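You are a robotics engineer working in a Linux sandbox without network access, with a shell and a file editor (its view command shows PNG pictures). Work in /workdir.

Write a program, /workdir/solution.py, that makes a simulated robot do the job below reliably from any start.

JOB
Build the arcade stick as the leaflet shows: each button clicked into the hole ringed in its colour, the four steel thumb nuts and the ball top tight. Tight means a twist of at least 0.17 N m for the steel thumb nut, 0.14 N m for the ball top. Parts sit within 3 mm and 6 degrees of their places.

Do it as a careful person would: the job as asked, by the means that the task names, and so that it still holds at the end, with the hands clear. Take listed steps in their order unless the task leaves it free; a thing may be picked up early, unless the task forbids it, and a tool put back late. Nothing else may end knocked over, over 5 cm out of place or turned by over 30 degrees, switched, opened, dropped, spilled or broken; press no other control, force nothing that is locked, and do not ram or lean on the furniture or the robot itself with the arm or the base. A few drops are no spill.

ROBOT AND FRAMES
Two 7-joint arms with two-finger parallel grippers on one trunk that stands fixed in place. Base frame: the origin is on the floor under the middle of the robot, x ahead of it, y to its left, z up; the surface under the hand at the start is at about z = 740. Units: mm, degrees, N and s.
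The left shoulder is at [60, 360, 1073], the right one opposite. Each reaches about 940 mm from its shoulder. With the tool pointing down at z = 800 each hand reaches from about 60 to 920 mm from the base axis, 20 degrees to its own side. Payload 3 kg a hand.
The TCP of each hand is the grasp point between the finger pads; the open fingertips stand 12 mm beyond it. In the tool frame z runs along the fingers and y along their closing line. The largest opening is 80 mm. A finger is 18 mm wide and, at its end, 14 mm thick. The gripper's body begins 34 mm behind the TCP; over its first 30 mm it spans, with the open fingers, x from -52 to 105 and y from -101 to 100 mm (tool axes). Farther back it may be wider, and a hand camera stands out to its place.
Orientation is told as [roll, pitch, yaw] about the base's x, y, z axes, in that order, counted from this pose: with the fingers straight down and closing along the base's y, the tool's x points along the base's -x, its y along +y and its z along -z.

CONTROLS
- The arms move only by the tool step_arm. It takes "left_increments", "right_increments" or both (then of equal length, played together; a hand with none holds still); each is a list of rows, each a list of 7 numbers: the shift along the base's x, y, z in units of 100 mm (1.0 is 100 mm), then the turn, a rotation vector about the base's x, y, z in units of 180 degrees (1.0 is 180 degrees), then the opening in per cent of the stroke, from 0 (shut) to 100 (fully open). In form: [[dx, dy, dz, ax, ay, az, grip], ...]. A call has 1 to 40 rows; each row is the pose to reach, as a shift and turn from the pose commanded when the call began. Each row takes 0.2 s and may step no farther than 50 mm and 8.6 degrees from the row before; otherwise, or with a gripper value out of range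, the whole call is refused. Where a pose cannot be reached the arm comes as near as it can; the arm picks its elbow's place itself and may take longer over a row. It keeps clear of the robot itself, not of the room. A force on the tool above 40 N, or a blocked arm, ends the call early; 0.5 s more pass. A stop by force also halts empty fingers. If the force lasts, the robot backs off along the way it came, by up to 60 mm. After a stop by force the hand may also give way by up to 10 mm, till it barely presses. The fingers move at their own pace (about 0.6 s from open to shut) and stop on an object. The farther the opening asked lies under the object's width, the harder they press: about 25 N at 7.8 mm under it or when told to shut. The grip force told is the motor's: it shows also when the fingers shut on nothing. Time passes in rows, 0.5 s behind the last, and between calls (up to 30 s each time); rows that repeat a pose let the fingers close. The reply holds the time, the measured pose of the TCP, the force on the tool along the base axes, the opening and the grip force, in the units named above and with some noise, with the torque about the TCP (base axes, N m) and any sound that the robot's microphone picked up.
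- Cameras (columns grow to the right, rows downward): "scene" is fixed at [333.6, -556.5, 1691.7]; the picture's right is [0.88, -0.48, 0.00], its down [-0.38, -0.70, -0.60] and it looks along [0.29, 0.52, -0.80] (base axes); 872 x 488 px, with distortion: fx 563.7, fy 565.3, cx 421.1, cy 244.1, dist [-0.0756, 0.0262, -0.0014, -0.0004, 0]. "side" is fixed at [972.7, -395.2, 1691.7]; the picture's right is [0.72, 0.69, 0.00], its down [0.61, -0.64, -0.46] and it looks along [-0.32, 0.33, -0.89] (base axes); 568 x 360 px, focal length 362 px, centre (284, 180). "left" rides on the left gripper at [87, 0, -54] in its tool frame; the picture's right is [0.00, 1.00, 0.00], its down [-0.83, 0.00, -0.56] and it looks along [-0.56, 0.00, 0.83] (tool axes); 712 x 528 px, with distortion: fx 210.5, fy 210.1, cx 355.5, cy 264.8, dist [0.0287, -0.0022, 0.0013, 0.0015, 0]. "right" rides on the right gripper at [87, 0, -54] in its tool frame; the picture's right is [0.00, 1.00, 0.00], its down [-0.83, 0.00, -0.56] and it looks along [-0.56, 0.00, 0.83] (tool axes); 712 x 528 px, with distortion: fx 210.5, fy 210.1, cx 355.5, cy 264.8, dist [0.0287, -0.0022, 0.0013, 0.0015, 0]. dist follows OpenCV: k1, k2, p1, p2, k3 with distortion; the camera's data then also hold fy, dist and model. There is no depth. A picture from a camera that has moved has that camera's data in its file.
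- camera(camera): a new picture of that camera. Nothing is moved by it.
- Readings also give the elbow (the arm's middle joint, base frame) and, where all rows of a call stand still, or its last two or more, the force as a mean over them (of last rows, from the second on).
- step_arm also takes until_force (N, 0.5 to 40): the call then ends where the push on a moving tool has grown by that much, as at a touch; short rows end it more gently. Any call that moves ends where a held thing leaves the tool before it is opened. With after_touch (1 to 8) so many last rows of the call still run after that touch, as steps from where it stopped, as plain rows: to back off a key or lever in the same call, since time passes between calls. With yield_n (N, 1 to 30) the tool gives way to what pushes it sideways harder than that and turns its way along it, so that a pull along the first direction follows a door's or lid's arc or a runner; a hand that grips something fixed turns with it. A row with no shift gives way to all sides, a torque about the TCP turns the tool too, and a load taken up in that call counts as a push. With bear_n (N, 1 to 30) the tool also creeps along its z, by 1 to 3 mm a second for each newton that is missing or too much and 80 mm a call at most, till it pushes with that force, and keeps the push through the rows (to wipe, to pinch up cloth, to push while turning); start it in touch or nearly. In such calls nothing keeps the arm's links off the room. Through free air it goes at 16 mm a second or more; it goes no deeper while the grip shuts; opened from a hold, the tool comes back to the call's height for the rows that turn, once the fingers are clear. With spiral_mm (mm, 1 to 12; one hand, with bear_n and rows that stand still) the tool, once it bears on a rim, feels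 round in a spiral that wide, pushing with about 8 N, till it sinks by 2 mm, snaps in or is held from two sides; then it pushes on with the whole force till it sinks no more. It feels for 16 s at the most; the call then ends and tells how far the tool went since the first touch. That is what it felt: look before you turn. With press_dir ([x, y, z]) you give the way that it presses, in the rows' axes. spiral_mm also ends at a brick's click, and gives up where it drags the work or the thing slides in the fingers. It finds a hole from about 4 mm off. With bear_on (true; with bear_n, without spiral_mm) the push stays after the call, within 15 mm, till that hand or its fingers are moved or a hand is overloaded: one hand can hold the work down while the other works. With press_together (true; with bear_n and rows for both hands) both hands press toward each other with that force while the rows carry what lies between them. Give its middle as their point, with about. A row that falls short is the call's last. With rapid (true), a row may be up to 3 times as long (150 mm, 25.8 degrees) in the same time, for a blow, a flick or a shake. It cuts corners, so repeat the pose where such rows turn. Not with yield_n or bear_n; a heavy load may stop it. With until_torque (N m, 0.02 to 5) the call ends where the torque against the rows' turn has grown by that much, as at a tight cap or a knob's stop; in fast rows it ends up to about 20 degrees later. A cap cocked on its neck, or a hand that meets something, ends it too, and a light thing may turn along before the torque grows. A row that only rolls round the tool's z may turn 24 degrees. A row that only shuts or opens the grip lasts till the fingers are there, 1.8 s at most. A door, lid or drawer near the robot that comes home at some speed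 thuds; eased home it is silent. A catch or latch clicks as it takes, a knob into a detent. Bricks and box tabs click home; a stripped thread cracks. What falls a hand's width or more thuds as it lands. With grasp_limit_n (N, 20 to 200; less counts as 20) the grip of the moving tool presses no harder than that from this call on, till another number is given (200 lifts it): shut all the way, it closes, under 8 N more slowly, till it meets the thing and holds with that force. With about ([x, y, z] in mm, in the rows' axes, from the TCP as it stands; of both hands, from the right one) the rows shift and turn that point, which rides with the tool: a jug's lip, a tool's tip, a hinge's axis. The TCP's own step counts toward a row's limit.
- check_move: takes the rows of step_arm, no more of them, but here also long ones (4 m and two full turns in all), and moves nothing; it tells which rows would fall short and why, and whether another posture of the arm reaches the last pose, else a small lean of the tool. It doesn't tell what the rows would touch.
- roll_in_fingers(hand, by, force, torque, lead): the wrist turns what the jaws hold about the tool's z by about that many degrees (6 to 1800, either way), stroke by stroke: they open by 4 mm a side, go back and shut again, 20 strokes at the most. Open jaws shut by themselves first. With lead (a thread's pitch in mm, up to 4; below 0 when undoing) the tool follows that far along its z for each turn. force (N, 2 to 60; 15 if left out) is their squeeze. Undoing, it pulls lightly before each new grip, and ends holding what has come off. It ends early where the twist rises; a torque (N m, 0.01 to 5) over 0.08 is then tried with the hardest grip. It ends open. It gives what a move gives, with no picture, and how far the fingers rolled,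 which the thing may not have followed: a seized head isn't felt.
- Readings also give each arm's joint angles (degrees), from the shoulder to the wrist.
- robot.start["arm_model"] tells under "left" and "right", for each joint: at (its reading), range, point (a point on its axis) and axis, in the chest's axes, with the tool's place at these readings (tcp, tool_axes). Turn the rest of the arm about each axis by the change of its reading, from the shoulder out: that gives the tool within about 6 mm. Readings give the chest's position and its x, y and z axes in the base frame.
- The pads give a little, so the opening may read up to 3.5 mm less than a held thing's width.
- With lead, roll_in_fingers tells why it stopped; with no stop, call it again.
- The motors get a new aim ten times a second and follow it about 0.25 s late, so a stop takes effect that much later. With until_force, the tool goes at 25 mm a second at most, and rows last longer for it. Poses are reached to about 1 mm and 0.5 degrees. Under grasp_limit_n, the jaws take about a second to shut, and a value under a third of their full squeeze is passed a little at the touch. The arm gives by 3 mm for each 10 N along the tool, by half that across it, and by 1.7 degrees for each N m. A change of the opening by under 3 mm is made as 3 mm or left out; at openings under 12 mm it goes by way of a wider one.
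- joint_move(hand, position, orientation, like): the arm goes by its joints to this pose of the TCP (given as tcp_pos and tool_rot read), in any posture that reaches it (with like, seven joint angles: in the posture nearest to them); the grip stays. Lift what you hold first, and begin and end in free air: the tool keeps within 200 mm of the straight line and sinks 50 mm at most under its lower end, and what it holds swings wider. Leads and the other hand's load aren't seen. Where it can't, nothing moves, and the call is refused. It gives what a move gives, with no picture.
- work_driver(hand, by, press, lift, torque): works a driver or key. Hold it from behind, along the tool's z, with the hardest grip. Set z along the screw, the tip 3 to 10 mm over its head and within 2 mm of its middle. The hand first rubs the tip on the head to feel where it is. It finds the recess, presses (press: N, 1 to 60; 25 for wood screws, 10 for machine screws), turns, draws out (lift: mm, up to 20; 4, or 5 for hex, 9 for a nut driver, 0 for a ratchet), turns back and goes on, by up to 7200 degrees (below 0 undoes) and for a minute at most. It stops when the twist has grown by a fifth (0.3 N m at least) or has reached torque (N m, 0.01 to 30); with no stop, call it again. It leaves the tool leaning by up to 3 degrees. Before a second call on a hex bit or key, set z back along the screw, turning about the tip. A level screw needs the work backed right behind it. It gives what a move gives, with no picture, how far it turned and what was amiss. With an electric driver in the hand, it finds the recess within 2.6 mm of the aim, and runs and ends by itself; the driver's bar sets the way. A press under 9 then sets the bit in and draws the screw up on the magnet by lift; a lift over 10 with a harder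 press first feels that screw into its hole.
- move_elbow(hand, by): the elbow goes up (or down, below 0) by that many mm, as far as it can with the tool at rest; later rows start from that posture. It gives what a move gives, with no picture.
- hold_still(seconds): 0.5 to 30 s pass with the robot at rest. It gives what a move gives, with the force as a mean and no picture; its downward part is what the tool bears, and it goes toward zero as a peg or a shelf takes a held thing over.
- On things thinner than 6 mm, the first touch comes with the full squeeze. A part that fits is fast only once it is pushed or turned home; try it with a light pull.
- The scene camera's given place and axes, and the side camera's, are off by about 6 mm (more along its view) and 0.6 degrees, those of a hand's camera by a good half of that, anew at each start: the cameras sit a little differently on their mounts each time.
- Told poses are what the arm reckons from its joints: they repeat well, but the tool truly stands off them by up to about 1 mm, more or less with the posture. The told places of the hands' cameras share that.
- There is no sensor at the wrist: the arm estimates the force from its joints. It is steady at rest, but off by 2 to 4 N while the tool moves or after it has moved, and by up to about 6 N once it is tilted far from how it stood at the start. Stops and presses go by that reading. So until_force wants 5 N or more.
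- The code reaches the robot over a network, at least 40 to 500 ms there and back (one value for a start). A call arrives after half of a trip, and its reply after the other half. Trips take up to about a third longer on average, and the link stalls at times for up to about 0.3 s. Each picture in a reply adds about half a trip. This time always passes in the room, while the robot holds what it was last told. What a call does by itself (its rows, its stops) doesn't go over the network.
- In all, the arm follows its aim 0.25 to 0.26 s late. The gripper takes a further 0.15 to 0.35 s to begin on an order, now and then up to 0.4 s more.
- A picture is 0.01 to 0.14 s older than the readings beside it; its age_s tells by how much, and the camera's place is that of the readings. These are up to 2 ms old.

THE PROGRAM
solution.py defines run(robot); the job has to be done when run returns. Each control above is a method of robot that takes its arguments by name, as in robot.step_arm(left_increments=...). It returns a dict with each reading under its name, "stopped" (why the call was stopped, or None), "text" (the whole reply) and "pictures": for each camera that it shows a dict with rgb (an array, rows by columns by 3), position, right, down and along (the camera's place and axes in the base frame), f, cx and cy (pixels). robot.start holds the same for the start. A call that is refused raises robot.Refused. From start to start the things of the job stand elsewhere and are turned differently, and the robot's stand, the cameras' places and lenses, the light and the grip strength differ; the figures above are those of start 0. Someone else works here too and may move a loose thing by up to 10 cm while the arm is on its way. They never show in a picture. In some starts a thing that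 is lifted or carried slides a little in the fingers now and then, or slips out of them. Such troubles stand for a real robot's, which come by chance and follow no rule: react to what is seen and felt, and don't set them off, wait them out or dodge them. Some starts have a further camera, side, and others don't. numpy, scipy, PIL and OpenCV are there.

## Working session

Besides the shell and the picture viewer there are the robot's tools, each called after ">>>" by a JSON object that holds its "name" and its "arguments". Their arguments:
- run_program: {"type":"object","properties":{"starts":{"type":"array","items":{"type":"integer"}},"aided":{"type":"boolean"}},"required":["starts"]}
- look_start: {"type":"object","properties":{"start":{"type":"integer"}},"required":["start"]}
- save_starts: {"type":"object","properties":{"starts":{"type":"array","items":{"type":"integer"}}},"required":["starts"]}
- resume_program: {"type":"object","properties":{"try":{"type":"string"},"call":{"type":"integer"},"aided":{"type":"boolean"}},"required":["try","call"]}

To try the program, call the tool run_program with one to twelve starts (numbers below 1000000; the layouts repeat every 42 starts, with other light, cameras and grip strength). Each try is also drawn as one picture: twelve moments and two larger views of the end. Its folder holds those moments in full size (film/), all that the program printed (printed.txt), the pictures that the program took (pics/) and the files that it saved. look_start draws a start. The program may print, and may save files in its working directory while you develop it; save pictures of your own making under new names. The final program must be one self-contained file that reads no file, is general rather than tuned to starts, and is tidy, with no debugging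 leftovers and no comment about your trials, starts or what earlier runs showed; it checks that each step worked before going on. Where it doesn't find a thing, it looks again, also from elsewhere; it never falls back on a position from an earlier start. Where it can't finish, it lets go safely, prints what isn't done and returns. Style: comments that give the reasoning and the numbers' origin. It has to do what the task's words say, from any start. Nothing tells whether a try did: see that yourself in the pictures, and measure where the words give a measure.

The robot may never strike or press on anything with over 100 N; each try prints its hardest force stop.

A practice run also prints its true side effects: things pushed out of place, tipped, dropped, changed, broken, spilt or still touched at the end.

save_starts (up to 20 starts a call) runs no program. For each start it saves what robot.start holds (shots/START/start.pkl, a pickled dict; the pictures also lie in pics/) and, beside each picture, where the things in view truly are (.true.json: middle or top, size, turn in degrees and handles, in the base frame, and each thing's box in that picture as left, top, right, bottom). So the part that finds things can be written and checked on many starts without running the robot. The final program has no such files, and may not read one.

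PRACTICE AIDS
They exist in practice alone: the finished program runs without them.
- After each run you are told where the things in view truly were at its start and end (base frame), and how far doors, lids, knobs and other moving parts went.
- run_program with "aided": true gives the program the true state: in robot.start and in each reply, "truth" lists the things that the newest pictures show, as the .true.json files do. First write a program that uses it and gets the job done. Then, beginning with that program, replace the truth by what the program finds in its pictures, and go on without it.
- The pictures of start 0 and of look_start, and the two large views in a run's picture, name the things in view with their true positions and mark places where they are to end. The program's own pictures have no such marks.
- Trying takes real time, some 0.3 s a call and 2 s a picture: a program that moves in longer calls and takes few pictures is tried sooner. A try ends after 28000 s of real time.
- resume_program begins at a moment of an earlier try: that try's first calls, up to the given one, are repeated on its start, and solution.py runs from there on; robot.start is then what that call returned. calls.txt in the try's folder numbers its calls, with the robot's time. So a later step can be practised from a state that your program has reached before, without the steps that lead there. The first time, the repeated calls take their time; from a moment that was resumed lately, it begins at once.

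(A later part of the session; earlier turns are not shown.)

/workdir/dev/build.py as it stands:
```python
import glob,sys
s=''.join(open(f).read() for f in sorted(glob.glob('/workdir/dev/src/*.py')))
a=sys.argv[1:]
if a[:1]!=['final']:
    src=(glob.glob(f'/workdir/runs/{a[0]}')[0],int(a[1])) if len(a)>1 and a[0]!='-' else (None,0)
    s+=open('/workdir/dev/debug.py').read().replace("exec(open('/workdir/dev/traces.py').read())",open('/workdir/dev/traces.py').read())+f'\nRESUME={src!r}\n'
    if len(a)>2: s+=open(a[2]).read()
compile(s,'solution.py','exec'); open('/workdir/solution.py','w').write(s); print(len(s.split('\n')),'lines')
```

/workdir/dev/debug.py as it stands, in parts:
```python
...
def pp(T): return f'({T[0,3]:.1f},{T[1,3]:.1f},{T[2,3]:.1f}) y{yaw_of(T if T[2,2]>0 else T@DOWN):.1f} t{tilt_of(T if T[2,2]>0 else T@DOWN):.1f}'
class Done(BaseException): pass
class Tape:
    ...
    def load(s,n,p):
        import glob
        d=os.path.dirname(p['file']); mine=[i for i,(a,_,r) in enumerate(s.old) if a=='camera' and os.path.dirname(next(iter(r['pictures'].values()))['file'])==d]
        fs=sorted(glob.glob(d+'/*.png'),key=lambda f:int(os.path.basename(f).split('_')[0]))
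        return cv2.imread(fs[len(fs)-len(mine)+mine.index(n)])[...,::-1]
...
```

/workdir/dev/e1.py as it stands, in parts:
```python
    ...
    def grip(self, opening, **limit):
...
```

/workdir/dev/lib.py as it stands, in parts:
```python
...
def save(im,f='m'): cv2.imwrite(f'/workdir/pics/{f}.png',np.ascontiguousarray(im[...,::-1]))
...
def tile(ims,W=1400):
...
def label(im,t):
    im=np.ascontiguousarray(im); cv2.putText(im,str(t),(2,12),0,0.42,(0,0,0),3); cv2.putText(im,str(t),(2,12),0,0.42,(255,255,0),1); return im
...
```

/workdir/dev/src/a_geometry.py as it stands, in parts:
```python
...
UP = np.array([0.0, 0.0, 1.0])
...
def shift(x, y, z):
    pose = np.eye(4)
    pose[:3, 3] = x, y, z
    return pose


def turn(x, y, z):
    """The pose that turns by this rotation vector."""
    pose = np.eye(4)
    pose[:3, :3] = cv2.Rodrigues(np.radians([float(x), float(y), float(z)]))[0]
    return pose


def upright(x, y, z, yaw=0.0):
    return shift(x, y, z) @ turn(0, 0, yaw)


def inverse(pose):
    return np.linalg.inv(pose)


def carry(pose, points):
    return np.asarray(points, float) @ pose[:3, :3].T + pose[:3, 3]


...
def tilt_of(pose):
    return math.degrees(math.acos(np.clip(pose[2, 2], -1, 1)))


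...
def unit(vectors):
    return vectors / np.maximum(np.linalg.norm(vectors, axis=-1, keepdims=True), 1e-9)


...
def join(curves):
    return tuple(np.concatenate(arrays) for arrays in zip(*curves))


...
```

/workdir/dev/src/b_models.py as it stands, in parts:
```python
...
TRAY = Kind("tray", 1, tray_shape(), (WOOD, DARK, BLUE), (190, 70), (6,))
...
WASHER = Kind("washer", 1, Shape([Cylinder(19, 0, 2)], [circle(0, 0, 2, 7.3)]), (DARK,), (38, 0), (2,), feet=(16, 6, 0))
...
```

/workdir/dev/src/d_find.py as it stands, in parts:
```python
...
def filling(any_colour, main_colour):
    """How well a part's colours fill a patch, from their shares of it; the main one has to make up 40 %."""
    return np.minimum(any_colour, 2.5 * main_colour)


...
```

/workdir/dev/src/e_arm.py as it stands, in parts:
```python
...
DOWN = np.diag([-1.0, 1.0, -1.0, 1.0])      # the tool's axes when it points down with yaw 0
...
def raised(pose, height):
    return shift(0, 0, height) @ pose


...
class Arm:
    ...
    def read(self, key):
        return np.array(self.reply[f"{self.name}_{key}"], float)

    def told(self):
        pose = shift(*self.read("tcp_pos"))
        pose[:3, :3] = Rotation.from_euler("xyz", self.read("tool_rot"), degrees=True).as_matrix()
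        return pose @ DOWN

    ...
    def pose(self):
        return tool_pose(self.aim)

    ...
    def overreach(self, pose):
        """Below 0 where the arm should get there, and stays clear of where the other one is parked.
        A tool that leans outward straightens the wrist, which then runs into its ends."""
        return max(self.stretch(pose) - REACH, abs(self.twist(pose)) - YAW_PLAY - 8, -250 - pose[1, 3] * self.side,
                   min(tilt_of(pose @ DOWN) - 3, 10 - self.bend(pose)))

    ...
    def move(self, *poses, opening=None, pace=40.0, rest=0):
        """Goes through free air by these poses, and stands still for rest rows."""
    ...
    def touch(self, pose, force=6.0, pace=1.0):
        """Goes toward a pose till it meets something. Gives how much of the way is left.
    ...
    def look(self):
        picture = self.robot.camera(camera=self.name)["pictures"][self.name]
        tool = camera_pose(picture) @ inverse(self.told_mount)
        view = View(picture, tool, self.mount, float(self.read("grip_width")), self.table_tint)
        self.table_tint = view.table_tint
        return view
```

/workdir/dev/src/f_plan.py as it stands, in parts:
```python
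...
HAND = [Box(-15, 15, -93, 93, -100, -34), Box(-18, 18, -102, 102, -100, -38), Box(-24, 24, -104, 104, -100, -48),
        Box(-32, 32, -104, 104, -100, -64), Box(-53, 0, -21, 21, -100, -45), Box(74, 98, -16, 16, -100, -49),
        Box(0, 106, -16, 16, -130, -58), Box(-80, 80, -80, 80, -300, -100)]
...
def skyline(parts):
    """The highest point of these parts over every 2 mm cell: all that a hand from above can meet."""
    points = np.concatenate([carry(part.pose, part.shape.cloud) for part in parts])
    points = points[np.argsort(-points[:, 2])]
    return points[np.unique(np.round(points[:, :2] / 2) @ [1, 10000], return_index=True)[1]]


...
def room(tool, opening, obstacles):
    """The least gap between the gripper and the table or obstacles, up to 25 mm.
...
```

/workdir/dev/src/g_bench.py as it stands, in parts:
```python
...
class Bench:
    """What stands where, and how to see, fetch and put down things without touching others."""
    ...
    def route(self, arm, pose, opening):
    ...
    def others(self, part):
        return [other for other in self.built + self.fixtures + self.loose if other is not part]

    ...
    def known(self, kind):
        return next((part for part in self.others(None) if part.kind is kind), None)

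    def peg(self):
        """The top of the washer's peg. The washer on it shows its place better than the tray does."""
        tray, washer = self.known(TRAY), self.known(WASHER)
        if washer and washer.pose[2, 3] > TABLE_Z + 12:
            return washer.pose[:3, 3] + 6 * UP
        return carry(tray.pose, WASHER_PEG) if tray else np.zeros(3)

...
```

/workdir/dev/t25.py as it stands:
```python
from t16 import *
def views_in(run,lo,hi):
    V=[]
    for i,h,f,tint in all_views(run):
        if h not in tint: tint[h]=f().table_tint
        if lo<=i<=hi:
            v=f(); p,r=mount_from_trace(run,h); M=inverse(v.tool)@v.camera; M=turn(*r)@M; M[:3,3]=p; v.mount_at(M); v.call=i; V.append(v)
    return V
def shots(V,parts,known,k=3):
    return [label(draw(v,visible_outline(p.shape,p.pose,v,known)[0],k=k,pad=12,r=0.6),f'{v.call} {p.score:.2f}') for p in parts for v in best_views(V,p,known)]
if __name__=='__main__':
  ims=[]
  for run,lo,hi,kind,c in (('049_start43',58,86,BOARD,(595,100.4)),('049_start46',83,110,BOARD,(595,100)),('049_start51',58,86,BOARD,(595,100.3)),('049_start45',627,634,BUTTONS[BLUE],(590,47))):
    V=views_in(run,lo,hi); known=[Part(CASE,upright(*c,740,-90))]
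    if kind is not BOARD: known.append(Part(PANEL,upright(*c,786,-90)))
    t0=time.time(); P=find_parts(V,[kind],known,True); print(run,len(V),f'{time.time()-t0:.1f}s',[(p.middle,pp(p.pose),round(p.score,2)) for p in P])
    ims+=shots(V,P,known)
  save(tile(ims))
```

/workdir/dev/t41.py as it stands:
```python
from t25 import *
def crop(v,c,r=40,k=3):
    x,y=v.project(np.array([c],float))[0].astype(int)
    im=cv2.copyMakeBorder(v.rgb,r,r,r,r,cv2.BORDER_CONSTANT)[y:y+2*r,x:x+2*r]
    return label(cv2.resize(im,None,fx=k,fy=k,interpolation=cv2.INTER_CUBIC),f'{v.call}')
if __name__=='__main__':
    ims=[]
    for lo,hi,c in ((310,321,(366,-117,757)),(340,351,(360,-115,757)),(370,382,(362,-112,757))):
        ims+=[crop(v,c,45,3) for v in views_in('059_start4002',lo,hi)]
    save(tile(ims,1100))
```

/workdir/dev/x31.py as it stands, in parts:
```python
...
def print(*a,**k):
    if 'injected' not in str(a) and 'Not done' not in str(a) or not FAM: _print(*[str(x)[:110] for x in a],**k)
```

>>> {"name": "run_program", "arguments": {"starts": [6013,6019,6010,6026], "aided": true}}

```text
start 6013: the program ran to its end; ended at 129 s after 55 calls; force stops 0; side effects: none; picture: runs/069_start6013/film.png
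truly, at the start (base frame, mm): lever unit middle [751.0, 30.0, 780.0], turned -176.0 degrees; encoder board middle [744.0, -265.0, 762.0], turned -88.0 degrees; shaft sleeve middle [776.0, -420.0, 757.0], turned 64.0 degrees; dust washer middle [734.0, -230.0, 758.0], turned -90.0 degrees; control panel middle [625.0, 170.0, 768.0], turned 0.0 degrees; steel thumb nut middle [539.0, -391.0, 746.0], turned 18.0 degrees; steel thumb nut middle [551.0, -264.0, 746.0], turned 164.0 degrees; steel thumb nut middle [800.0, -375.0, 746.0], turned 65.0 degrees; steel thumb nut middle [878.0, -429.0, 746.0], turned 43.0 degrees; red arcade button middle [586.0, -317.0, 755.0], turned -41.0 degrees; yellow arcade button middle [567.0, -505.0, 755.0], turned -57.0 degrees; blue arcade button middle [434.0, -373.0, 755.0], turned 139.0 degrees; white arcade button middle [362.0, -443.0, 755.0], turned 13.0 degrees; blue arcade button middle [382.0, -143.0, 755.0], turned 16.0 degrees; white arcade button middle [803.0, -493.0, 755.0], turned 84.0 degrees; red arcade button middle [452.0, -203.0, 755.0], turned -11.0 degrees
truly, at the end (base frame, mm): lever unit middle [751.0, 30.0, 780.0], turned -176.0 degrees; encoder board middle [744.0, -265.0, 762.0], turned -88.0 degrees; shaft sleeve middle [776.0, -420.0, 757.0], turned 64.0 degrees; dust washer middle [734.0, -230.0, 758.0], turned -90.0 degrees; control panel middle [625.0, 170.0, 768.0], turned 0.0 degrees; steel thumb nut middle [539.0, -391.0, 746.0], turned 18.0 degrees; steel thumb nut middle [551.0, -264.0, 746.0], turned 164.0 degrees; steel thumb nut middle [800.0, -375.0, 746.0], turned 65.0 degrees; steel thumb nut middle [878.0, -429.0, 746.0], turned 43.0 degrees; red arcade button middle [586.0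, -317.0, 755.0], turned -41.0 degrees; yellow arcade button middle [567.0, -505.0, 755.0], turned -57.0 degrees; blue arcade button middle [434.0, -373.0, 755.0], turned 139.0 degrees; white arcade button middle [362.0, -443.0, 755.0], turned 13.0 degrees; blue arcade button middle [382.0, -143.0, 755.0], turned 16.0 degrees; white arcade button middle [803.0, -493.0, 755.0], turned 84.0 degrees; red arcade button middle [452.0, -203.0, 755.0], turned -11.0 degrees
FAILED board the board is wedged on the washer's peg, and would take the whole tray along
Stopped: end of test.
calls 56 real 96 cpu 31

start 6019: the program ran to its end; ended at 125 s after 55 calls; force stops 0; side effects: none; picture: runs/069_start6019/film.png
truly, at the start (base frame, mm): lever unit middle [762.0, 237.0, 780.0], turned -71.0 degrees; encoder board middle [739.0, -128.0, 764.0], turned -70.0 degrees; shaft sleeve middle [706.0, 104.0, 757.0], turned -16.0 degrees; dust washer middle [741.0, -87.0, 758.0], turned -88.0 degrees; control panel middle [541.0, 315.0, 768.0], turned -9.0 degrees; steel thumb nut middle [754.0, -264.0, 746.0], turned -120.0 degrees; steel thumb nut middle [551.0, -256.0, 746.0], turned -104.0 degrees; steel thumb nut middle [552.0, -204.0, 746.0], turned 139.0 degrees; steel thumb nut middle [610.0, -200.0, 746.0], turned -90.0 degrees; red arcade button middle [467.0, 119.0, 755.0], turned -37.0 degrees; yellow arcade button middle [579.0, -150.0, 755.0], turned -32.0 degrees; blue arcade button middle [439.0, -16.0, 755.0], turned 47.0 degrees; white arcade button middle [699.0, -205.0, 755.0], turned 87.0 degrees; blue arcade button middle [368.0, -237.0, 755.0], turned -124.0 degrees; white arcade button middle [461.0, -242.0, 755.0],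 turned -66.0 degrees; red arcade button middle [451.0, -94.0, 755.0], turned -43.0 degrees
truly, at the end (base frame, mm): lever unit middle [762.0, 237.0, 780.0], turned -71.0 degrees; encoder board middle [739.0, -128.0, 764.0], turned -70.0 degrees; shaft sleeve middle [706.0, 104.0, 757.0], turned -16.0 degrees; dust washer middle [741.0, -87.0, 758.0], turned -88.0 degrees; control panel middle [541.0, 315.0, 768.0], turned -9.0 degrees; steel thumb nut middle [754.0, -264.0, 746.0], turned -120.0 degrees; steel thumb nut middle [551.0, -256.0, 746.0], turned -104.0 degrees; steel thumb nut middle [552.0, -204.0, 746.0], turned 139.0 degrees; steel thumb nut middle [610.0, -200.0, 746.0], turned -90.0 degrees; red arcade button middle [467.0, 119.0, 755.0], turned -37.0 degrees; yellow arcade button middle [579.0, -150.0, 755.0], turned -32.0 degrees; blue arcade button middle [439.0, -16.0, 755.0], turned 47.0 degrees; white arcade button middle [699.0, -205.0, 755.0], turned 87.0 degrees; blue arcade button middle [368.0, -237.0, 755.0], turned -124.0 degrees; white arcade button middle [461.0, -242.0, 755.0], turned -66.0 degrees; red arcade button middle [451.0, -94.0, 755.0], turned -43.0 degrees
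FAILED board the board is wedged on the washer's peg, and would take the whole tray along
Stopped: end of test.
calls 56 real 94 cpu 30

start 6010: the program ran to its end; ended at 162 s after 75 calls; force stops 0; side effects: none; picture: runs/069_start6010/film.png
truly, at the start (base frame, mm): lever unit middle [743.0, 206.0, 780.0], turned 146.0 degrees; encoder board middle [747.0, -74.0, 756.0], turned -159.0 degrees; shaft sleeve middle [513.0, -171.0, 757.0], turned 85.0 degrees; dust washer middle [745.0, -50.0, 760.0], turned -98.0 degrees; control panel middle [643.0, 378.0, 768.0], turned -8.0 degrees; steel thumb nut middle [434.0, -147.0, 746.0], turned 116.0 degrees; steel thumb nut middle [361.0, -121.0, 746.0], turned 143.0 degrees; steel thumb nut middle [625.0, -319.0, 746.0], turned 21.0 degrees; steel thumb nut middle [577.0, -302.0, 746.0], turned -159.0 degrees; red arcade button middle [673.0, -159.0, 755.0], turned 107.0 degrees; yellow arcade button middle [406.0, 27.0, 755.0], turned -38.0 degrees; blue arcade button middle [603.0, -148.0, 755.0], turned -77.0 degrees; white arcade button middle [788.0, -242.0, 755.0], turned 159.0 degrees; blue arcade button middle [474.0, -267.0, 755.0], turned -100.0 degrees; white arcade button middle [639.0, -64.0, 755.0], turned -89.0 degrees; red arcade button middle [774.0, -174.0, 755.0], turned -27.0 degrees
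truly, at the end (base frame, mm): lever unit middle [743.0, 206.0, 780.0], turned 146.0 degrees; encoder board middle [589.0, 55.0, 760.0], turned -90.0 degrees; shaft sleeve middle [513.0, -171.0, 757.0], turned 85.0 degrees; dust washer middle [566.0, 62.0, 754.0], turned -27.0 degrees; control panel middle [643.0, 378.0, 768.0], turned -8.0 degrees; steel thumb nut middle [434.0, -147.0, 746.0], turned 116.0 degrees; steel thumb nut middle [361.0, -121.0, 746.0], turned 143.0 degrees; steel thumb nut middle [625.0, -319.0, 746.0], turned 21.0 degrees; steel thumb nut middle [577.0, -302.0, 746.0], turned -159.0 degrees; red arcade button middle [673.0, -159.0, 755.0], turned 107.0 degrees; yellow arcade button middle [406.0, 27.0, 755.0], turned -38.0 degrees; blue arcade button middle [603.0, -148.0, 755.0], turned -77.0 degrees; white arcade button middle [788.0, -242.0, 755.0], turned 159.0 degrees; blue arcade button middle [474.0, -267.0, 755.0], turned -100.0 degrees; white arcade button middle [639.0, -64.0, 755.0], turned -89.0 degrees; red arcade button middle [774.0, -174.0, 755.0], turned -27.0 degrees
Stopped: end of test.
calls 76 real 110 cpu 30

start 6026: the program ran to its end; ended at 157 s after 77 calls; force stops 0; side effects: none; picture: runs/069_start6026/film.png
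truly, at the start (base frame, mm): lever unit middle [811.0, 27.0, 780.0], turned -67.0 degrees; encoder board middle [786.0, -244.0, 750.0], turned 174.0 degrees; shaft sleeve middle [722.0, -496.0, 757.0], turned 49.0 degrees; dust washer middle [798.0, -207.0, 760.0], turned -89.0 degrees; control panel middle [587.0, 163.0, 768.0], turned -8.0 degrees; steel thumb nut middle [751.0, -346.0, 746.0], turned -164.0 degrees; steel thumb nut middle [653.0, -418.0, 746.0], turned 25.0 degrees; steel thumb nut middle [803.0, -412.0, 746.0], turned 9.0 degrees; steel thumb nut middle [579.0, -325.0, 746.0], turned 79.0 degrees; red arcade button middle [903.0, -474.0, 755.0], turned 105.0 degrees; yellow arcade button middle [804.0, -519.0, 755.0], turned -8.0 degrees; blue arcade button middle [512.0, -296.0, 755.0], turned -159.0 degrees; white arcade button middle [684.0, -289.0, 755.0], turned -77.0 degrees; blue arcade button middle [582.0, -392.0, 755.0], turned -5.0 degrees; white arcade button middle [816.0, -343.0, 755.0], turned -70.0 degrees; red arcade button middle [516.0, -210.0, 755.0], turned -48.0 degrees
truly, at the end (base frame, mm): lever unit middle [811.0, 27.0, 780.0], turned -67.0 degrees; encoder board middle [640.0, -145.0, 760.0], turned -91.0 degrees; shaft sleeve middle [722.0, -496.0, 757.0], turned 49.0 degrees; dust washer middle [798.0, -207.0, 760.0], turned -89.0 degrees; control panel middle [587.0, 163.0, 768.0], turned -8.0 degrees; steel thumb nut middle [751.0, -346.0, 746.0], turned -164.0 degrees; steel thumb nut middle [653.0, -418.0, 746.0], turned 25.0 degrees; steel thumb nut middle [803.0, -412.0, 746.0], turned 9.0 degrees; steel thumb nut middle [579.0, -325.0, 746.0], turned 79.0 degrees; red arcade button middle [903.0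, -474.0, 755.0], turned 105.0 degrees; yellow arcade button middle [804.0, -519.0, 755.0], turned -8.0 degrees; blue arcade button middle [512.0, -296.0, 755.0], turned -159.0 degrees; white arcade button middle [684.0, -289.0, 755.0], turned -77.0 degrees; blue arcade button middle [582.0, -392.0, 755.0], turned -5.0 degrees; white arcade button middle [816.0, -343.0, 755.0], turned -70.0 degrees; red arcade button middle [516.0, -210.0, 755.0], turned -48.0 degrees
Stopped: end of test.
calls 78 real 107 cpu 30
```

```bash
cd /workdir/dev; grep -v "^44\|^45" ../runs/069_start6010/trace.txt | cut -c1-200; cat > t47.py <<'EOF'
from t41 import *
run=sys.argv[1]; V=views_in(run,int(sys.argv[2]),int(sys.argv[3]))
save((255*(tile([label(cv2.resize(v.rgb[100:528,156:556][::-1,::-1],None,fx=0.93,fy=0.93),v.call) for v in V],1500)/255.)**0.7).astype(np.uint8))
EOF
python3 t47.py 069_start6010 46 75
```

```text
47 107s best_grasp board mounting=True right cost 6.5 w43.2 at (743.2,-67.4,770.1) y-68.0 t26.3 to (576.5,55.0,769.9) y-0.2 t5.0
49 112s follow (748.0,-72.9,750.1) y-158.4 t21.4 0.92 True
51 115s follow (748.0,-72.9,749.9) y-158.4 t21.4 0.91 True
54 121s touch left -0.0 (743.8,-66.7,769.3) y-68.4 t26.3 F[-1.6  0.2  0.2]  
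56 123s fit_held [-16.09  -0.04  14.84] [-3.73 -4.18 89.82] 0.76 w43.1 f29.0
57 126s pick ok
59 129s lift_elbow [ 8. 54. 13. 80. 23. 45. 67.]
61 134s check_held [-16.05  -0.07  14.77] [-3.46 -4.23 89.83] 0.83 w43.1
61 134s locate (596.1,99.3,739.7) y-90.1 t0.0
63 137s check_held [-16.01  -0.09  14.71] [-3.74 -4.56 89.86] 0.76 w43.1
68 146s touch left 4.0 (576.7,54.0,769.8) y-0.3 t5.5 F[-0.8 -0.7  1. ] stop 
68 146s lower ok
72 152s locate (596.3,99.2,739.2) y-90.1 t0.0
72 152s mount ok
```

View /workdir/pics/m.png

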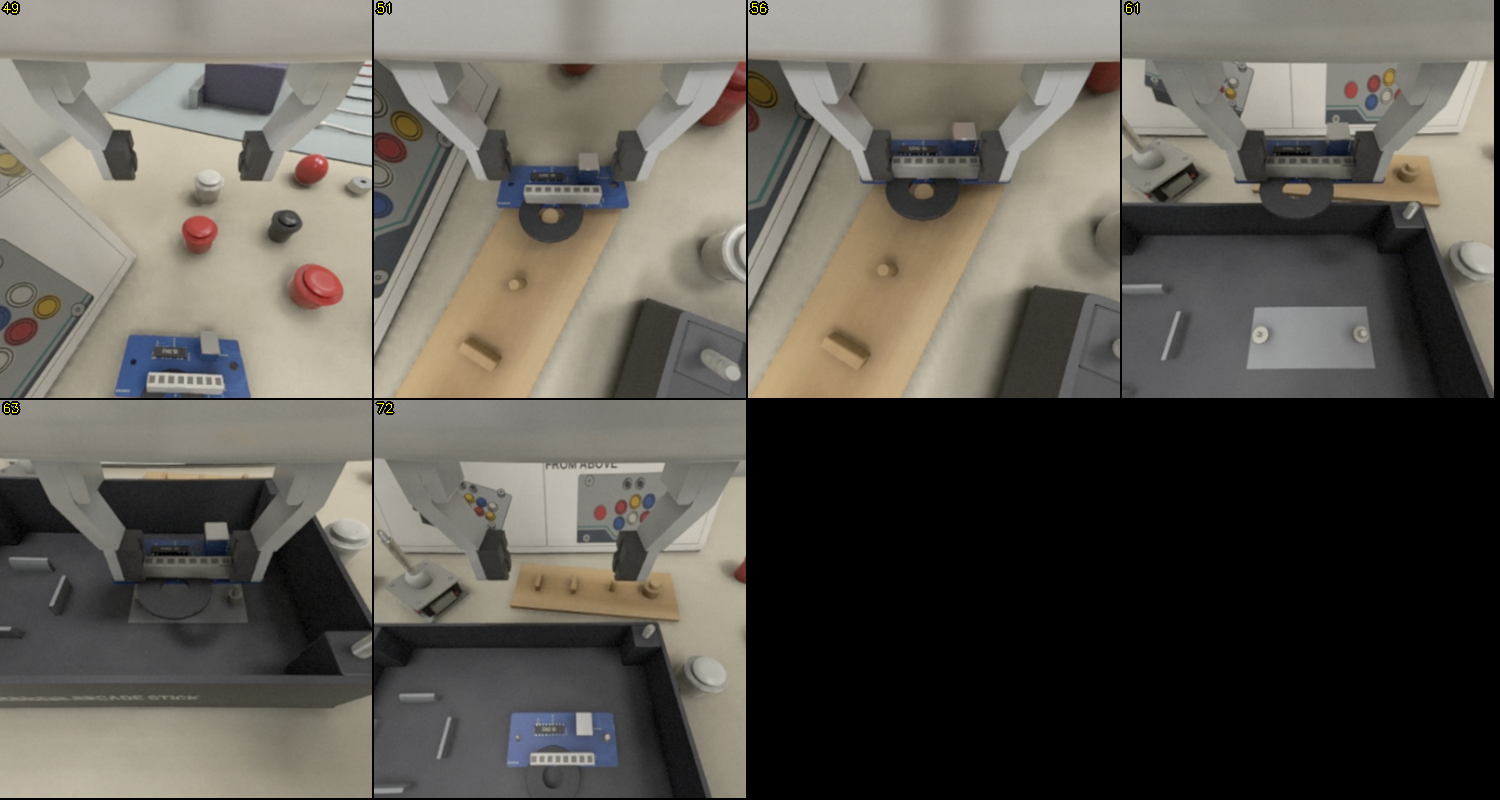

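```bash
cd /workdir/dev; for r in 034_start4 049_start46; do echo == $r; cat ../runs/$r/printed.txt | cut -c1-150; grep -i "board\|washer\|fit_held" ../runs/$r/trace.txt | grep -v take_stock | cut -c1-170 | head -14; done; python3 - <<'EOF'
import pickle
L=pickle.load(open('/workdir/runs/069_start6010/log.pkl','rb'))
for i in range(54,62):
    n,k,r=L[i]; t=r.get('truth') or []; t=t['things'] if isinstance(t,dict) else t
    print(i,n,r.get('right_tcp_pos'),r.get('right_contact_force'),r.get('heard'),[(x['name'][:3],x['centre'],x['tilt']) for x in t if 'centre' in x and any(w in x['name'] for w in ('board','washer'))])
EOF
python3 t47.py 049_start46 46 62
```

```text
== 034_start4
Not done: the fingers met something on their way down to the board
calls 78 real 156 cpu 37
68 118s best_grasp board mounting=True none
70 135s best_grasp board mounting=False right cost 6.0 w36.6 at (727.8,-81.0,758.8) y17.9 t2.1 to (373.7,141.4,758.7) y107.9 t2.1
77 149s pick TROUBLE the fingers met something on their way down to the board
77 149s mount TROUBLE the fingers met something on their way down to the board
== 049_start46
board: the board has slipped out of the fingers
Stopped: no loose board is to be seen.
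Not done, still to be set in: 1 x panel, 1 x board, 1 x lever, 2 x red button, 2 x yellow button, 2 x blue button, 2 x white button, 2 x black button,
calls 185 real 284 cpu 53
68 132s best_grasp board mounting=True none
70 146s best_grasp board mounting=False right cost 5.8 w46.6 at (723.4,-83.9,760.4) y61.4 t5.4 to (361.7,134.4,757.2) y121.4 t5.6
82 170s put_down TROUBLE the board has slipped out of the fingers
82 170s mount TROUBLE the board has slipped out of the fingers
182 346s mount TROUBLE no loose board is to be seen
54 step_arm [743.8, -66.7, 769.3] [-1.6, 0.2, 0.2] None [('enc', [747.0, -74.0, 756.0], 22), ('dus', [745.0, -50.0, 760.0], 18)]
55 step_arm [743.6, -66.4, 769.4] [-1.4, 0.1, -0.8] None [('enc', [748.0, -74.0, 756.0], 22), ('dus', [746.0, -50.0, 760.0], 18)]
56 camera None None None [('enc', [748.0, -74.0, 756.0], 22), ('dus', [746.0, -50.0, 760.0], 17)]
57 step_arm [746.8, -90.2, 770.6] [-2.6, 2.1, -1.8] None [('enc', [751.0, -98.0, 757.0], 22), ('dus', [749.0, -74.0, 762.0], 18)]
58 step_arm [746.9, -90.3, 795.2] [-0.9, 0.3, -2.6] None [('enc', [751.0, -98.0, 782.0], 22), ('dus', [749.0, -74.0, 786.0], 18)]
59 move_elbow [746.4, -89.4, 795.5] [-1.2, 0.5, -4.1] None [('enc', [751.0, -97.0, 782.0], 22), ('dus', [749.0, -73.0, 786.0], 18)]
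60 step_arm [662.9, 54.7, 835.2] [-0.4, -0.4, -0.8] None [('enc', [676.0, 55.0, 825.0], 1), ('dus', [652.0, 62.0, 821.0], 1)]
61 camera None None None [('enc', [676.0, 55.0, 826.0], 1), ('dus', [652.0, 62.0, 821.0], 1)]
```

View /workdir/pics/m.png

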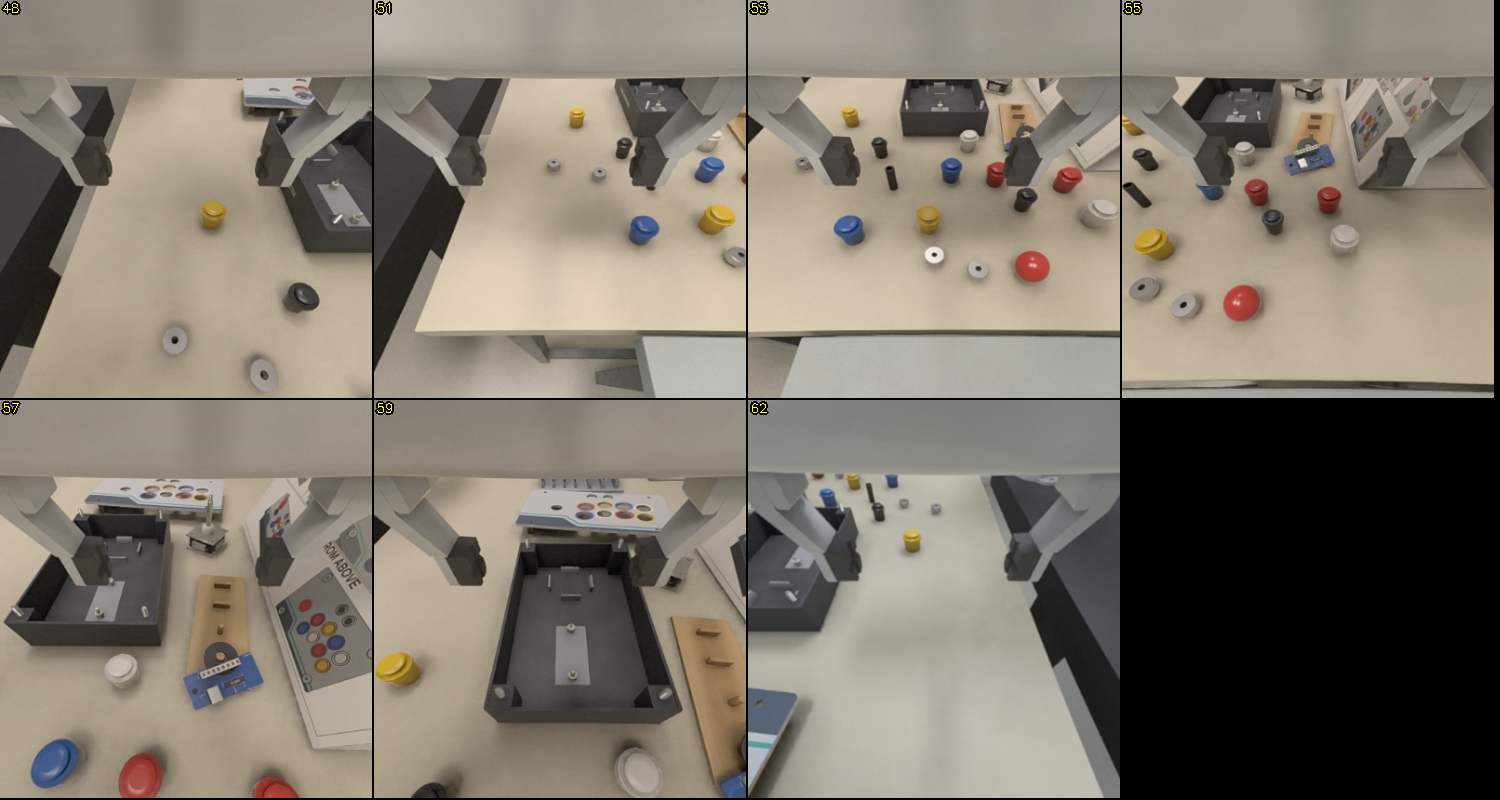

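```bash
cd /workdir/dev; cat > x43.py <<'EOF'

def TR(r):
    t=r.get('truth') or []; t=t['things'] if isinstance(t,dict) else t
    return ' '.join(f"{x['name'][:3]}{[round(c) for c in x['centre']]}t{x['tilt']}y{x['yaw']:.0f}" for x in t if 'centre' in x and any(w in x['name'] for w in ('board','washer','tray','rest')))
def rep(arm,tag):
    print(tag,pp(arm.told()),arm.read('contact_force'),arm.read('grip_width'),TR(arm.reply))
def exp(s,arm,*a):
  try:
    tray=s.known(TRAY); other=next(x for x in s.arms if x is not arm)
    mine=np.concatenate([carry(arm.pose,b.filling(6)) for b in HAND])
    for lean in (0,8,15,25,35):
        tool=tray.pose@upright(66.5,0,19.5,180)@turn(0,-lean,0)@DOWN; print(lean,round(other.overreach(tool)),round(room(tool,36,mine),1),round(room(tool,36,skyline([p for p in s.others(tray)])),1))
    tool=tray.pose@upright(66.5,0,19.5,180)@turn(0,-15,0)@DOWN
    s.route(other,raised(tray.pose@shift(60,0,0)@inverse(tray.pose)@tool,100),36)
    other.move(raised(tool,30),pace=20); other.touch(tool,pace=2); print(other.grip(0))
    first=arm.pose; way=unit(((arm.told()@arm.held.pose)[:3,3]-s.peg())[:2])
    for d in (4,8,12,16,20,24,28,34):
        arm.move(shift(*d*way,1)@first,pace=1,rest=2); rep(arm,f'out{d}')
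    arm.look()
    arm.move(raised(arm.pose,25),pace=4,rest=3); arm.look(); rep(arm,f'up')
  except Trouble as e: print(e); rep(arm,'end')
  raise Done('exp')
Bench.fit_held=exp
EOF
python3 build.py '069_start6010' 56 x43.py
```

```text
2209 lines
```

>>> {"name": "resume_program", "arguments": {"try": "069_start6010", "call": 56, "aided": true}}

```text
start 6010: the program ran to its end; ended at 192 s after 22 calls; force stops 0; side effects: as rest is still touched; as encoder is still touched; picture: runs/070_start6010/film.png
truly, at the start (base frame, mm): lever unit middle [743.0, 206.0, 780.0], turned 146.0 degrees; encoder board middle [747.0, -74.0, 756.0], turned -159.0 degrees; shaft sleeve middle [513.0, -171.0, 757.0], turned 85.0 degrees; dust washer middle [745.0, -50.0, 760.0], turned -98.0 degrees; control panel middle [643.0, 378.0, 768.0], turned -8.0 degrees; steel thumb nut middle [434.0, -147.0, 746.0], turned 116.0 degrees; steel thumb nut middle [361.0, -121.0, 746.0], turned 143.0 degrees; steel thumb nut middle [625.0, -319.0, 746.0], turned 21.0 degrees; steel thumb nut middle [577.0, -302.0, 746.0], turned -159.0 degrees; red arcade button middle [673.0, -159.0, 755.0], turned 107.0 degrees; yellow arcade button middle [406.0, 27.0, 755.0], turned -38.0 degrees; blue arcade button middle [603.0, -148.0, 755.0], turned -77.0 degrees; white arcade button middle [788.0, -242.0, 755.0], turned 159.0 degrees; blue arcade button middle [474.0, -267.0, 755.0], turned -100.0 degrees; white arcade button middle [639.0, -64.0, 755.0], turned -89.0 degrees; red arcade button middle [774.0, -174.0, 755.0], turned -27.0 degrees
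truly, at the end (base frame, mm): lever unit middle [743.0, 206.0, 780.0], turned 146.0 degrees; encoder board middle [753.0, -108.0, 782.0], turned -159.0 degrees; shaft sleeve middle [513.0, -171.0, 757.0], turned 85.0 degrees; dust washer middle [750.0, -83.0, 787.0], turned -95.0 degrees; control panel middle [643.0, 378.0, 768.0], turned -8.0 degrees; steel thumb nut middle [434.0, -147.0, 746.0], turned 116.0 degrees; steel thumb nut middle [361.0, -121.0, 746.0], turned 143.0 degrees; steel thumb nut middle [625.0, -319.0, 746.0], turned 21.0 degrees; steel thumb nut middle [577.0, -302.0, 746.0], turned -159.0 degrees; red arcade button middle [673.0, -159.0, 755.0], turned 107.0 degrees; yellow arcade button middle [406.0, 27.0, 755.0], turned -38.0 degrees; blue arcade button middle [603.0, -148.0, 755.0], turned -77.0 degrees; white arcade button middle [788.0, -242.0, 755.0], turned 159.0 degrees; blue arcade button middle [474.0, -267.0, 755.0], turned -100.0 degrees; white arcade button middle [639.0, -64.0, 755.0], turned -89.0 degrees; red arcade button middle [774.0, -174.0, 755.0], turned -27.0 degrees
0 -39 1.4 -6.3
8 -37 16.2 -7.4
15 -35 25.0 -8.8
25 -34 22.3 -11.7
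35 -34 3.2 -21.1
23.4
out4 (744.1,-70.7,770.5) y-68.4 t26.4 [-1.7  0.5 -2.6] 43.1 enc[749, -78, 757]t22y-159 dus[746, -54, 762]t22y-95
out8 (744.3,-74.4,770.3) y-68.4 t26.4 [-2.   0.6 -1.9] 43.1 enc[749, -82, 757]t22y-159 dus[746, -58, 762]t22y-95
out12 (745.3,-77.8,770.4) y-68.4 t26.4 [-1.4  1.9 -1.5] 43.1 enc[750, -85, 757]t22y-159 dus[747, -61, 762]t22y-95
out16 (745.3,-82.1,770.3) y-68.4 t26.4 [-1.8  0.9 -1.3] 43.1 enc[750, -90, 757]t22y-159 dus[747, -65, 762]t22y-95
out20 (745.7,-86.3,770.2) y-68.4 t26.4 [-3.1  0.3 -1.5] 43.1 enc[750, -94, 757]t22y-159 dus[747, -69, 762]t22y-95
out24 (746.6,-90.2,770.2) y-68.4 t26.4 [-1.4  2.3 -1.9] 43.1 enc[751, -98, 757]t22y-159 dus[748, -73, 762]t22y-95
out28 (747.2,-94.7,770.3) y-68.4 t26.4 [-1.   1.5 -1.8] 43.1 enc[752, -102, 757]t22y-159 dus[749, -78, 762]t22y-95
out34 (748.4,-100.3,770.3) y-68.4 t26.4 [-2.4  1.6 -1.7] 43.1 enc[753, -108, 757]t22y-159 dus[750, -84, 762]t22y-95
up (748.4,-100.1,795.4) y-68.4 t26.4 [-1.8  0.3 -3.5] 43.1 enc[753, -108, 782]t22y-159 dus[750, -83, 787]t22y-95
calls 79 real 66 cpu 27
```

```bash
cd /workdir/dev; python3 - <<'EOF'
s=open('x43.py').read()
s=s.replace('''    first=arm.pose; way''','''    W=s.known(WASHER).pose; B=arm.told()@arm.held.pose; print(pp(W),pp(B),carry(inverse(B),W[:3,3]))
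    lev=turn(*unit(np.cross(B[:3,2],UP))*tilt_of(B)); c=W[:3,3]
    arm.move(shift(c[0],c[1]-2,757)@lev@shift(*-c)@arm.pose,pace=1,rest=2); rep(arm,'level')
    first=arm.pose; way''').replace('shift(*d*way,1)','shift(*d*way,0)').replace("    for lean in (0,8,15,25,35):\n","    for lean in ():\n")
open('x43.py','w').write(s)
EOF
python3 build.py '069_start6010' 56 x43.py
```

```text
2212 lines
```

>>> {"name": "resume_program", "arguments": {"try": "069_start6010", "call": 56, "aided": true}}

```text
start 6010: the program ran to its end; ended at 195 s after 24 calls; force stops 0; side effects: as rest is still touched; as encoder is still touched; as washer is still touched; picture: runs/071_start6010/film.png
truly, at the start (base frame, mm): lever unit middle [743.0, 206.0, 780.0], turned 146.0 degrees; encoder board middle [747.0, -74.0, 756.0], turned -159.0 degrees; shaft sleeve middle [513.0, -171.0, 757.0], turned 85.0 degrees; dust washer middle [745.0, -50.0, 760.0], turned -98.0 degrees; control panel middle [643.0, 378.0, 768.0], turned -8.0 degrees; steel thumb nut middle [434.0, -147.0, 746.0], turned 116.0 degrees; steel thumb nut middle [361.0, -121.0, 746.0], turned 143.0 degrees; steel thumb nut middle [625.0, -319.0, 746.0], turned 21.0 degrees; steel thumb nut middle [577.0, -302.0, 746.0], turned -159.0 degrees; red arcade button middle [673.0, -159.0, 755.0], turned 107.0 degrees; yellow arcade button middle [406.0, 27.0, 755.0], turned -38.0 degrees; blue arcade button middle [603.0, -148.0, 755.0], turned -77.0 degrees; white arcade button middle [788.0, -242.0, 755.0], turned 159.0 degrees; blue arcade button middle [474.0, -267.0, 755.0], turned -100.0 degrees; white arcade button middle [639.0, -64.0, 755.0], turned -89.0 degrees; red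 arcade button middle [774.0, -174.0, 755.0], turned -27.0 degrees
truly, at the end (base frame, mm): lever unit middle [743.0, 206.0, 780.0], turned 146.0 degrees; encoder board middle [752.0, -109.0, 787.0], turned -158.0 degrees; shaft sleeve middle [513.0, -171.0, 757.0], turned 85.0 degrees; dust washer middle [749.0, -84.0, 785.0], turned -95.0 degrees; control panel middle [643.0, 378.0, 768.0], turned -8.0 degrees; steel thumb nut middle [434.0, -147.0, 746.0], turned 116.0 degrees; steel thumb nut middle [361.0, -121.0, 746.0], turned 143.0 degrees; steel thumb nut middle [625.0, -319.0, 746.0], turned 21.0 degrees; steel thumb nut middle [577.0, -302.0, 746.0], turned -159.0 degrees; red arcade button middle [673.0, -159.0, 755.0], turned 107.0 degrees; yellow arcade button middle [406.0, 27.0, 755.0], turned -38.0 degrees; blue arcade button middle [603.0, -148.0, 755.0], turned -77.0 degrees; white arcade button middle [788.0, -242.0, 755.0], turned 159.0 degrees; blue arcade button middle [474.0, -267.0, 755.0], turned -100.0 degrees; white arcade button middle [639.0, -64.0, 755.0], turned -89.0 degrees; red arcade button middle [774.0, -174.0, 755.0], turned -27.0 degrees
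23.2
(745.6,-52.4,758.4) y-98.4 t16.9 (748.2,-72.7,749.4) y-158.5 t21.3 [ -5.57 -21.69   0.95]
level (743.2,-63.3,772.8) y-68.7 t5.1 [-0.1  0.3 -1. ] 43.1 enc[748, -75, 763]t0y-158 dus[745, -51, 759]t1y-94
out4 (743.2,-65.6,772.6) y-68.7 t5.2 [-0.9  4.9 -1.9] 43.1 enc[748, -77, 763]t1y-158 dus[745, -53, 759]t1y-94
out8 (743.3,-67.7,772.2) y-68.6 t5.4 [-1.3  7.3 -2.6] 43.1 enc[748, -79, 762]t1y-158 dus[745, -55, 759]t2y-94
out12 (743.5,-70.2,772.0) y-68.6 t5.5 [-0.9 11.7 -2.3] 43.1 enc[748, -82, 762]t2y-158 dus[745, -57, 759]t2y-94
out16 (743.3,-72.6,772.2) y-68.5 t5.6 [-1.2 12.7 -2.7] 43.1 enc[748, -84, 762]t3y-158 dus[745, -59, 759]t3y-94
out20 (743.5,-75.1,771.9) y-68.4 t5.7 [-0.5 16.  -2.5] 43.1 enc[748, -87, 762]t3y-158 dus[745, -62, 759]t4y-94
out24 (744.5,-79.2,771.9) y-68.4 t5.7 [-0.1 15.7 -1.3] 43.1 enc[749, -91, 762]t4y-158 dus[746, -66, 759]t5y-94
out28 (744.8,-83.4,773.4) y-68.4 t5.8 [-2.4 14.6  0.2] 43.1 enc[749, -94, 763]t5y-158 dus[747, -70, 761]t6y-95
out34 (746.9,-97.9,772.2) y-68.8 t5.1 [-1.2  0.2 -0.8] 43.1 enc[751, -109, 762]t5y-158 dus[749, -84, 760]t6y-95
up (747.1,-97.4,797.5) y-68.8 t5.1 [-0.4 -0.5 -1.8] 43.1 enc[752, -109, 787]t5y-158 dus[749, -84, 785]t6y-95
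calls 81 real 67 cpu 26
```

```bash
cd /workdir/dev; python3 - <<'EOF'
s=open('x43.py').read()
s=s.replace('UP))*tilt_of(B))','UP))*(tilt_of(B)+9))').replace("c[1]-2,757)","c[1]-2,755.5)").replace('for d in (4,8,12,16,20,24,28,34)','for d in (8,16,22,28,34,40,46,52,58)').replace("shift(*d*way,0)","shift(*d*way,-0.03*d)")
s=s.replace("rep(arm,f'out{d}')","rep(arm,f'out{d} {other.reply is arm.reply} {arm.reply[other.name+\"_tcp_pos\"]}')")
open('x43.py','w').write(s)
EOF
python3 build.py '069_start6010' 56 x43.py
```

```text
2212 lines
```

>>> {"name": "resume_program", "arguments": {"try": "069_start6010", "call": 56, "aided": true}}

```text
start 6010: the program ran to its end; ended at 189 s after 18 calls; force stops 0; side effects: as encoder is still touched; as washer is still touched; picture: runs/072_start6010/film.png
truly, at the start (base frame, mm): lever unit middle [743.0, 206.0, 780.0], turned 146.0 degrees; encoder board middle [747.0, -74.0, 756.0], turned -159.0 degrees; shaft sleeve middle [513.0, -171.0, 757.0], turned 85.0 degrees; dust washer middle [745.0, -50.0, 760.0], turned -98.0 degrees; control panel middle [643.0, 378.0, 768.0], turned -8.0 degrees; steel thumb nut middle [434.0, -147.0, 746.0], turned 116.0 degrees; steel thumb nut middle [361.0, -121.0, 746.0], turned 143.0 degrees; steel thumb nut middle [625.0, -319.0, 746.0], turned 21.0 degrees; steel thumb nut middle [577.0, -302.0, 746.0], turned -159.0 degrees; red arcade button middle [673.0, -159.0, 755.0], turned 107.0 degrees; yellow arcade button middle [406.0, 27.0, 755.0], turned -38.0 degrees; blue arcade button middle [603.0, -148.0, 755.0], turned -77.0 degrees; white arcade button middle [788.0, -242.0, 755.0], turned 159.0 degrees; blue arcade button middle [474.0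, -267.0, 755.0], turned -100.0 degrees; white arcade button middle [639.0, -64.0, 755.0], turned -89.0 degrees; red arcade button middle [774.0, -174.0, 755.0], turned -27.0 degrees
truly, at the end (base frame, mm): lever unit middle [743.0, 206.0, 780.0], turned 146.0 degrees; encoder board middle [751.0, -106.0, 762.0], turned -158.0 degrees; shaft sleeve middle [513.0, -171.0, 757.0], turned 85.0 degrees; dust washer middle [749.0, -81.0, 758.0], turned -95.0 degrees; control panel middle [643.0, 378.0, 768.0], turned -8.0 degrees; steel thumb nut middle [434.0, -147.0, 746.0], turned 116.0 degrees; steel thumb nut middle [361.0, -121.0, 746.0], turned 143.0 degrees; steel thumb nut middle [625.0, -319.0, 746.0], turned 21.0 degrees; steel thumb nut middle [577.0, -302.0, 746.0], turned -159.0 degrees; red arcade button middle [673.0, -159.0, 755.0], turned 107.0 degrees; yellow arcade button middle [406.0, 27.0, 755.0], turned -38.0 degrees; blue arcade button middle [603.0, -148.0, 755.0], turned -77.0 degrees; white arcade button middle [788.0, -242.0, 755.0], turned 159.0 degrees; blue arcade button middle [474.0, -267.0, 755.0], turned -100.0 degrees; white arcade button middle [639.0, -64.0, 755.0], turned -89.0 degrees; red arcade button middle [774.0, -174.0, 755.0], turned -27.0 degrees
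23.2
(745.6,-52.4,758.4) y-98.4 t16.9 (748.2,-72.7,749.4) y-158.5 t21.3 [ -5.57 -21.69   0.95]
level (743.1,-60.7,773.3) y-69.0 t4.1 [-0.8 -2.1  1. ] 43.1 enc[748, -74, 766]t7y-158 dus[745, -50, 758]t6y-95
out8 False [761.1, 78.3, 764.5] (743.6,-65.1,772.6) y-68.9 t3.8 [-0.7  6.1 -0.1] 43.1 enc[748, -78, 764]t4y-158 dus[746, -54, 758]t4y-94
out16 False [759.8, 74.6, 764.6] (743.5,-70.0,772.0) y-68.6 t3.7 [-1.5 12.3  1.8] 43.1 enc[748, -83, 763]t3y-158 dus[745, -58, 758]t2y-94
out22 False [759.3, 73.0, 764.7] (743.8,-73.7,772.1) y-68.5 t3.6 [-0.4 16.6 -0.1] 43.1 enc[748, -86, 763]t2y-158 dus[745, -62, 758]t2y-94
out28 False [759.5, 72.9, 764.7] (744.9,-79.6,772.3) y-68.4 t3.6 [ 0.1 15.9 -1.3] 43.1 enc[749, -92, 762]t3y-158 dus[746, -67, 758]t3y-95
the board has slipped out of the fingers
end (747.2,-94.5,772.1) y-68.8 t4.3 [0.5 0.3 2.4] 43.1 enc[751, -106, 762]t3y-158 dus[749, -81, 758]t3y-95
calls 75 real 62 cpu 27
```

```bash
cd /workdir/dev; python3 - <<'EOF'
s=open('x43.py').read()
a=s.index("    tool=tray.pose@upright(66.5,0,19.5,180)@turn(0,-15,0)@DOWN"); b=s.index("    W=s.known")
s=s[:a]+'''    tool=tray.pose@upright(52,0,6+12+1.5,180)@turn(0,-10,0)@DOWN
    s.route(other,raised(tray.pose@shift(60,0,0)@inverse(tray.pose)@tool,100),0)
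    other.move(raised(tool,30),pace=20); print(other.touch(raised(tool,-5),force=8,pace=2))
'''+s[b:]
s=s.replace('for d in (8,16,22,28,34,40,46,52,58)','for d in (16,22,28,34,40,46,52,58,64)').replace(' {other.reply is arm.reply}','')
open('x43.py','w').write(s)
EOF
python3 build.py '069_start6010' 56 x43.py
```

```text
2212 lines
```

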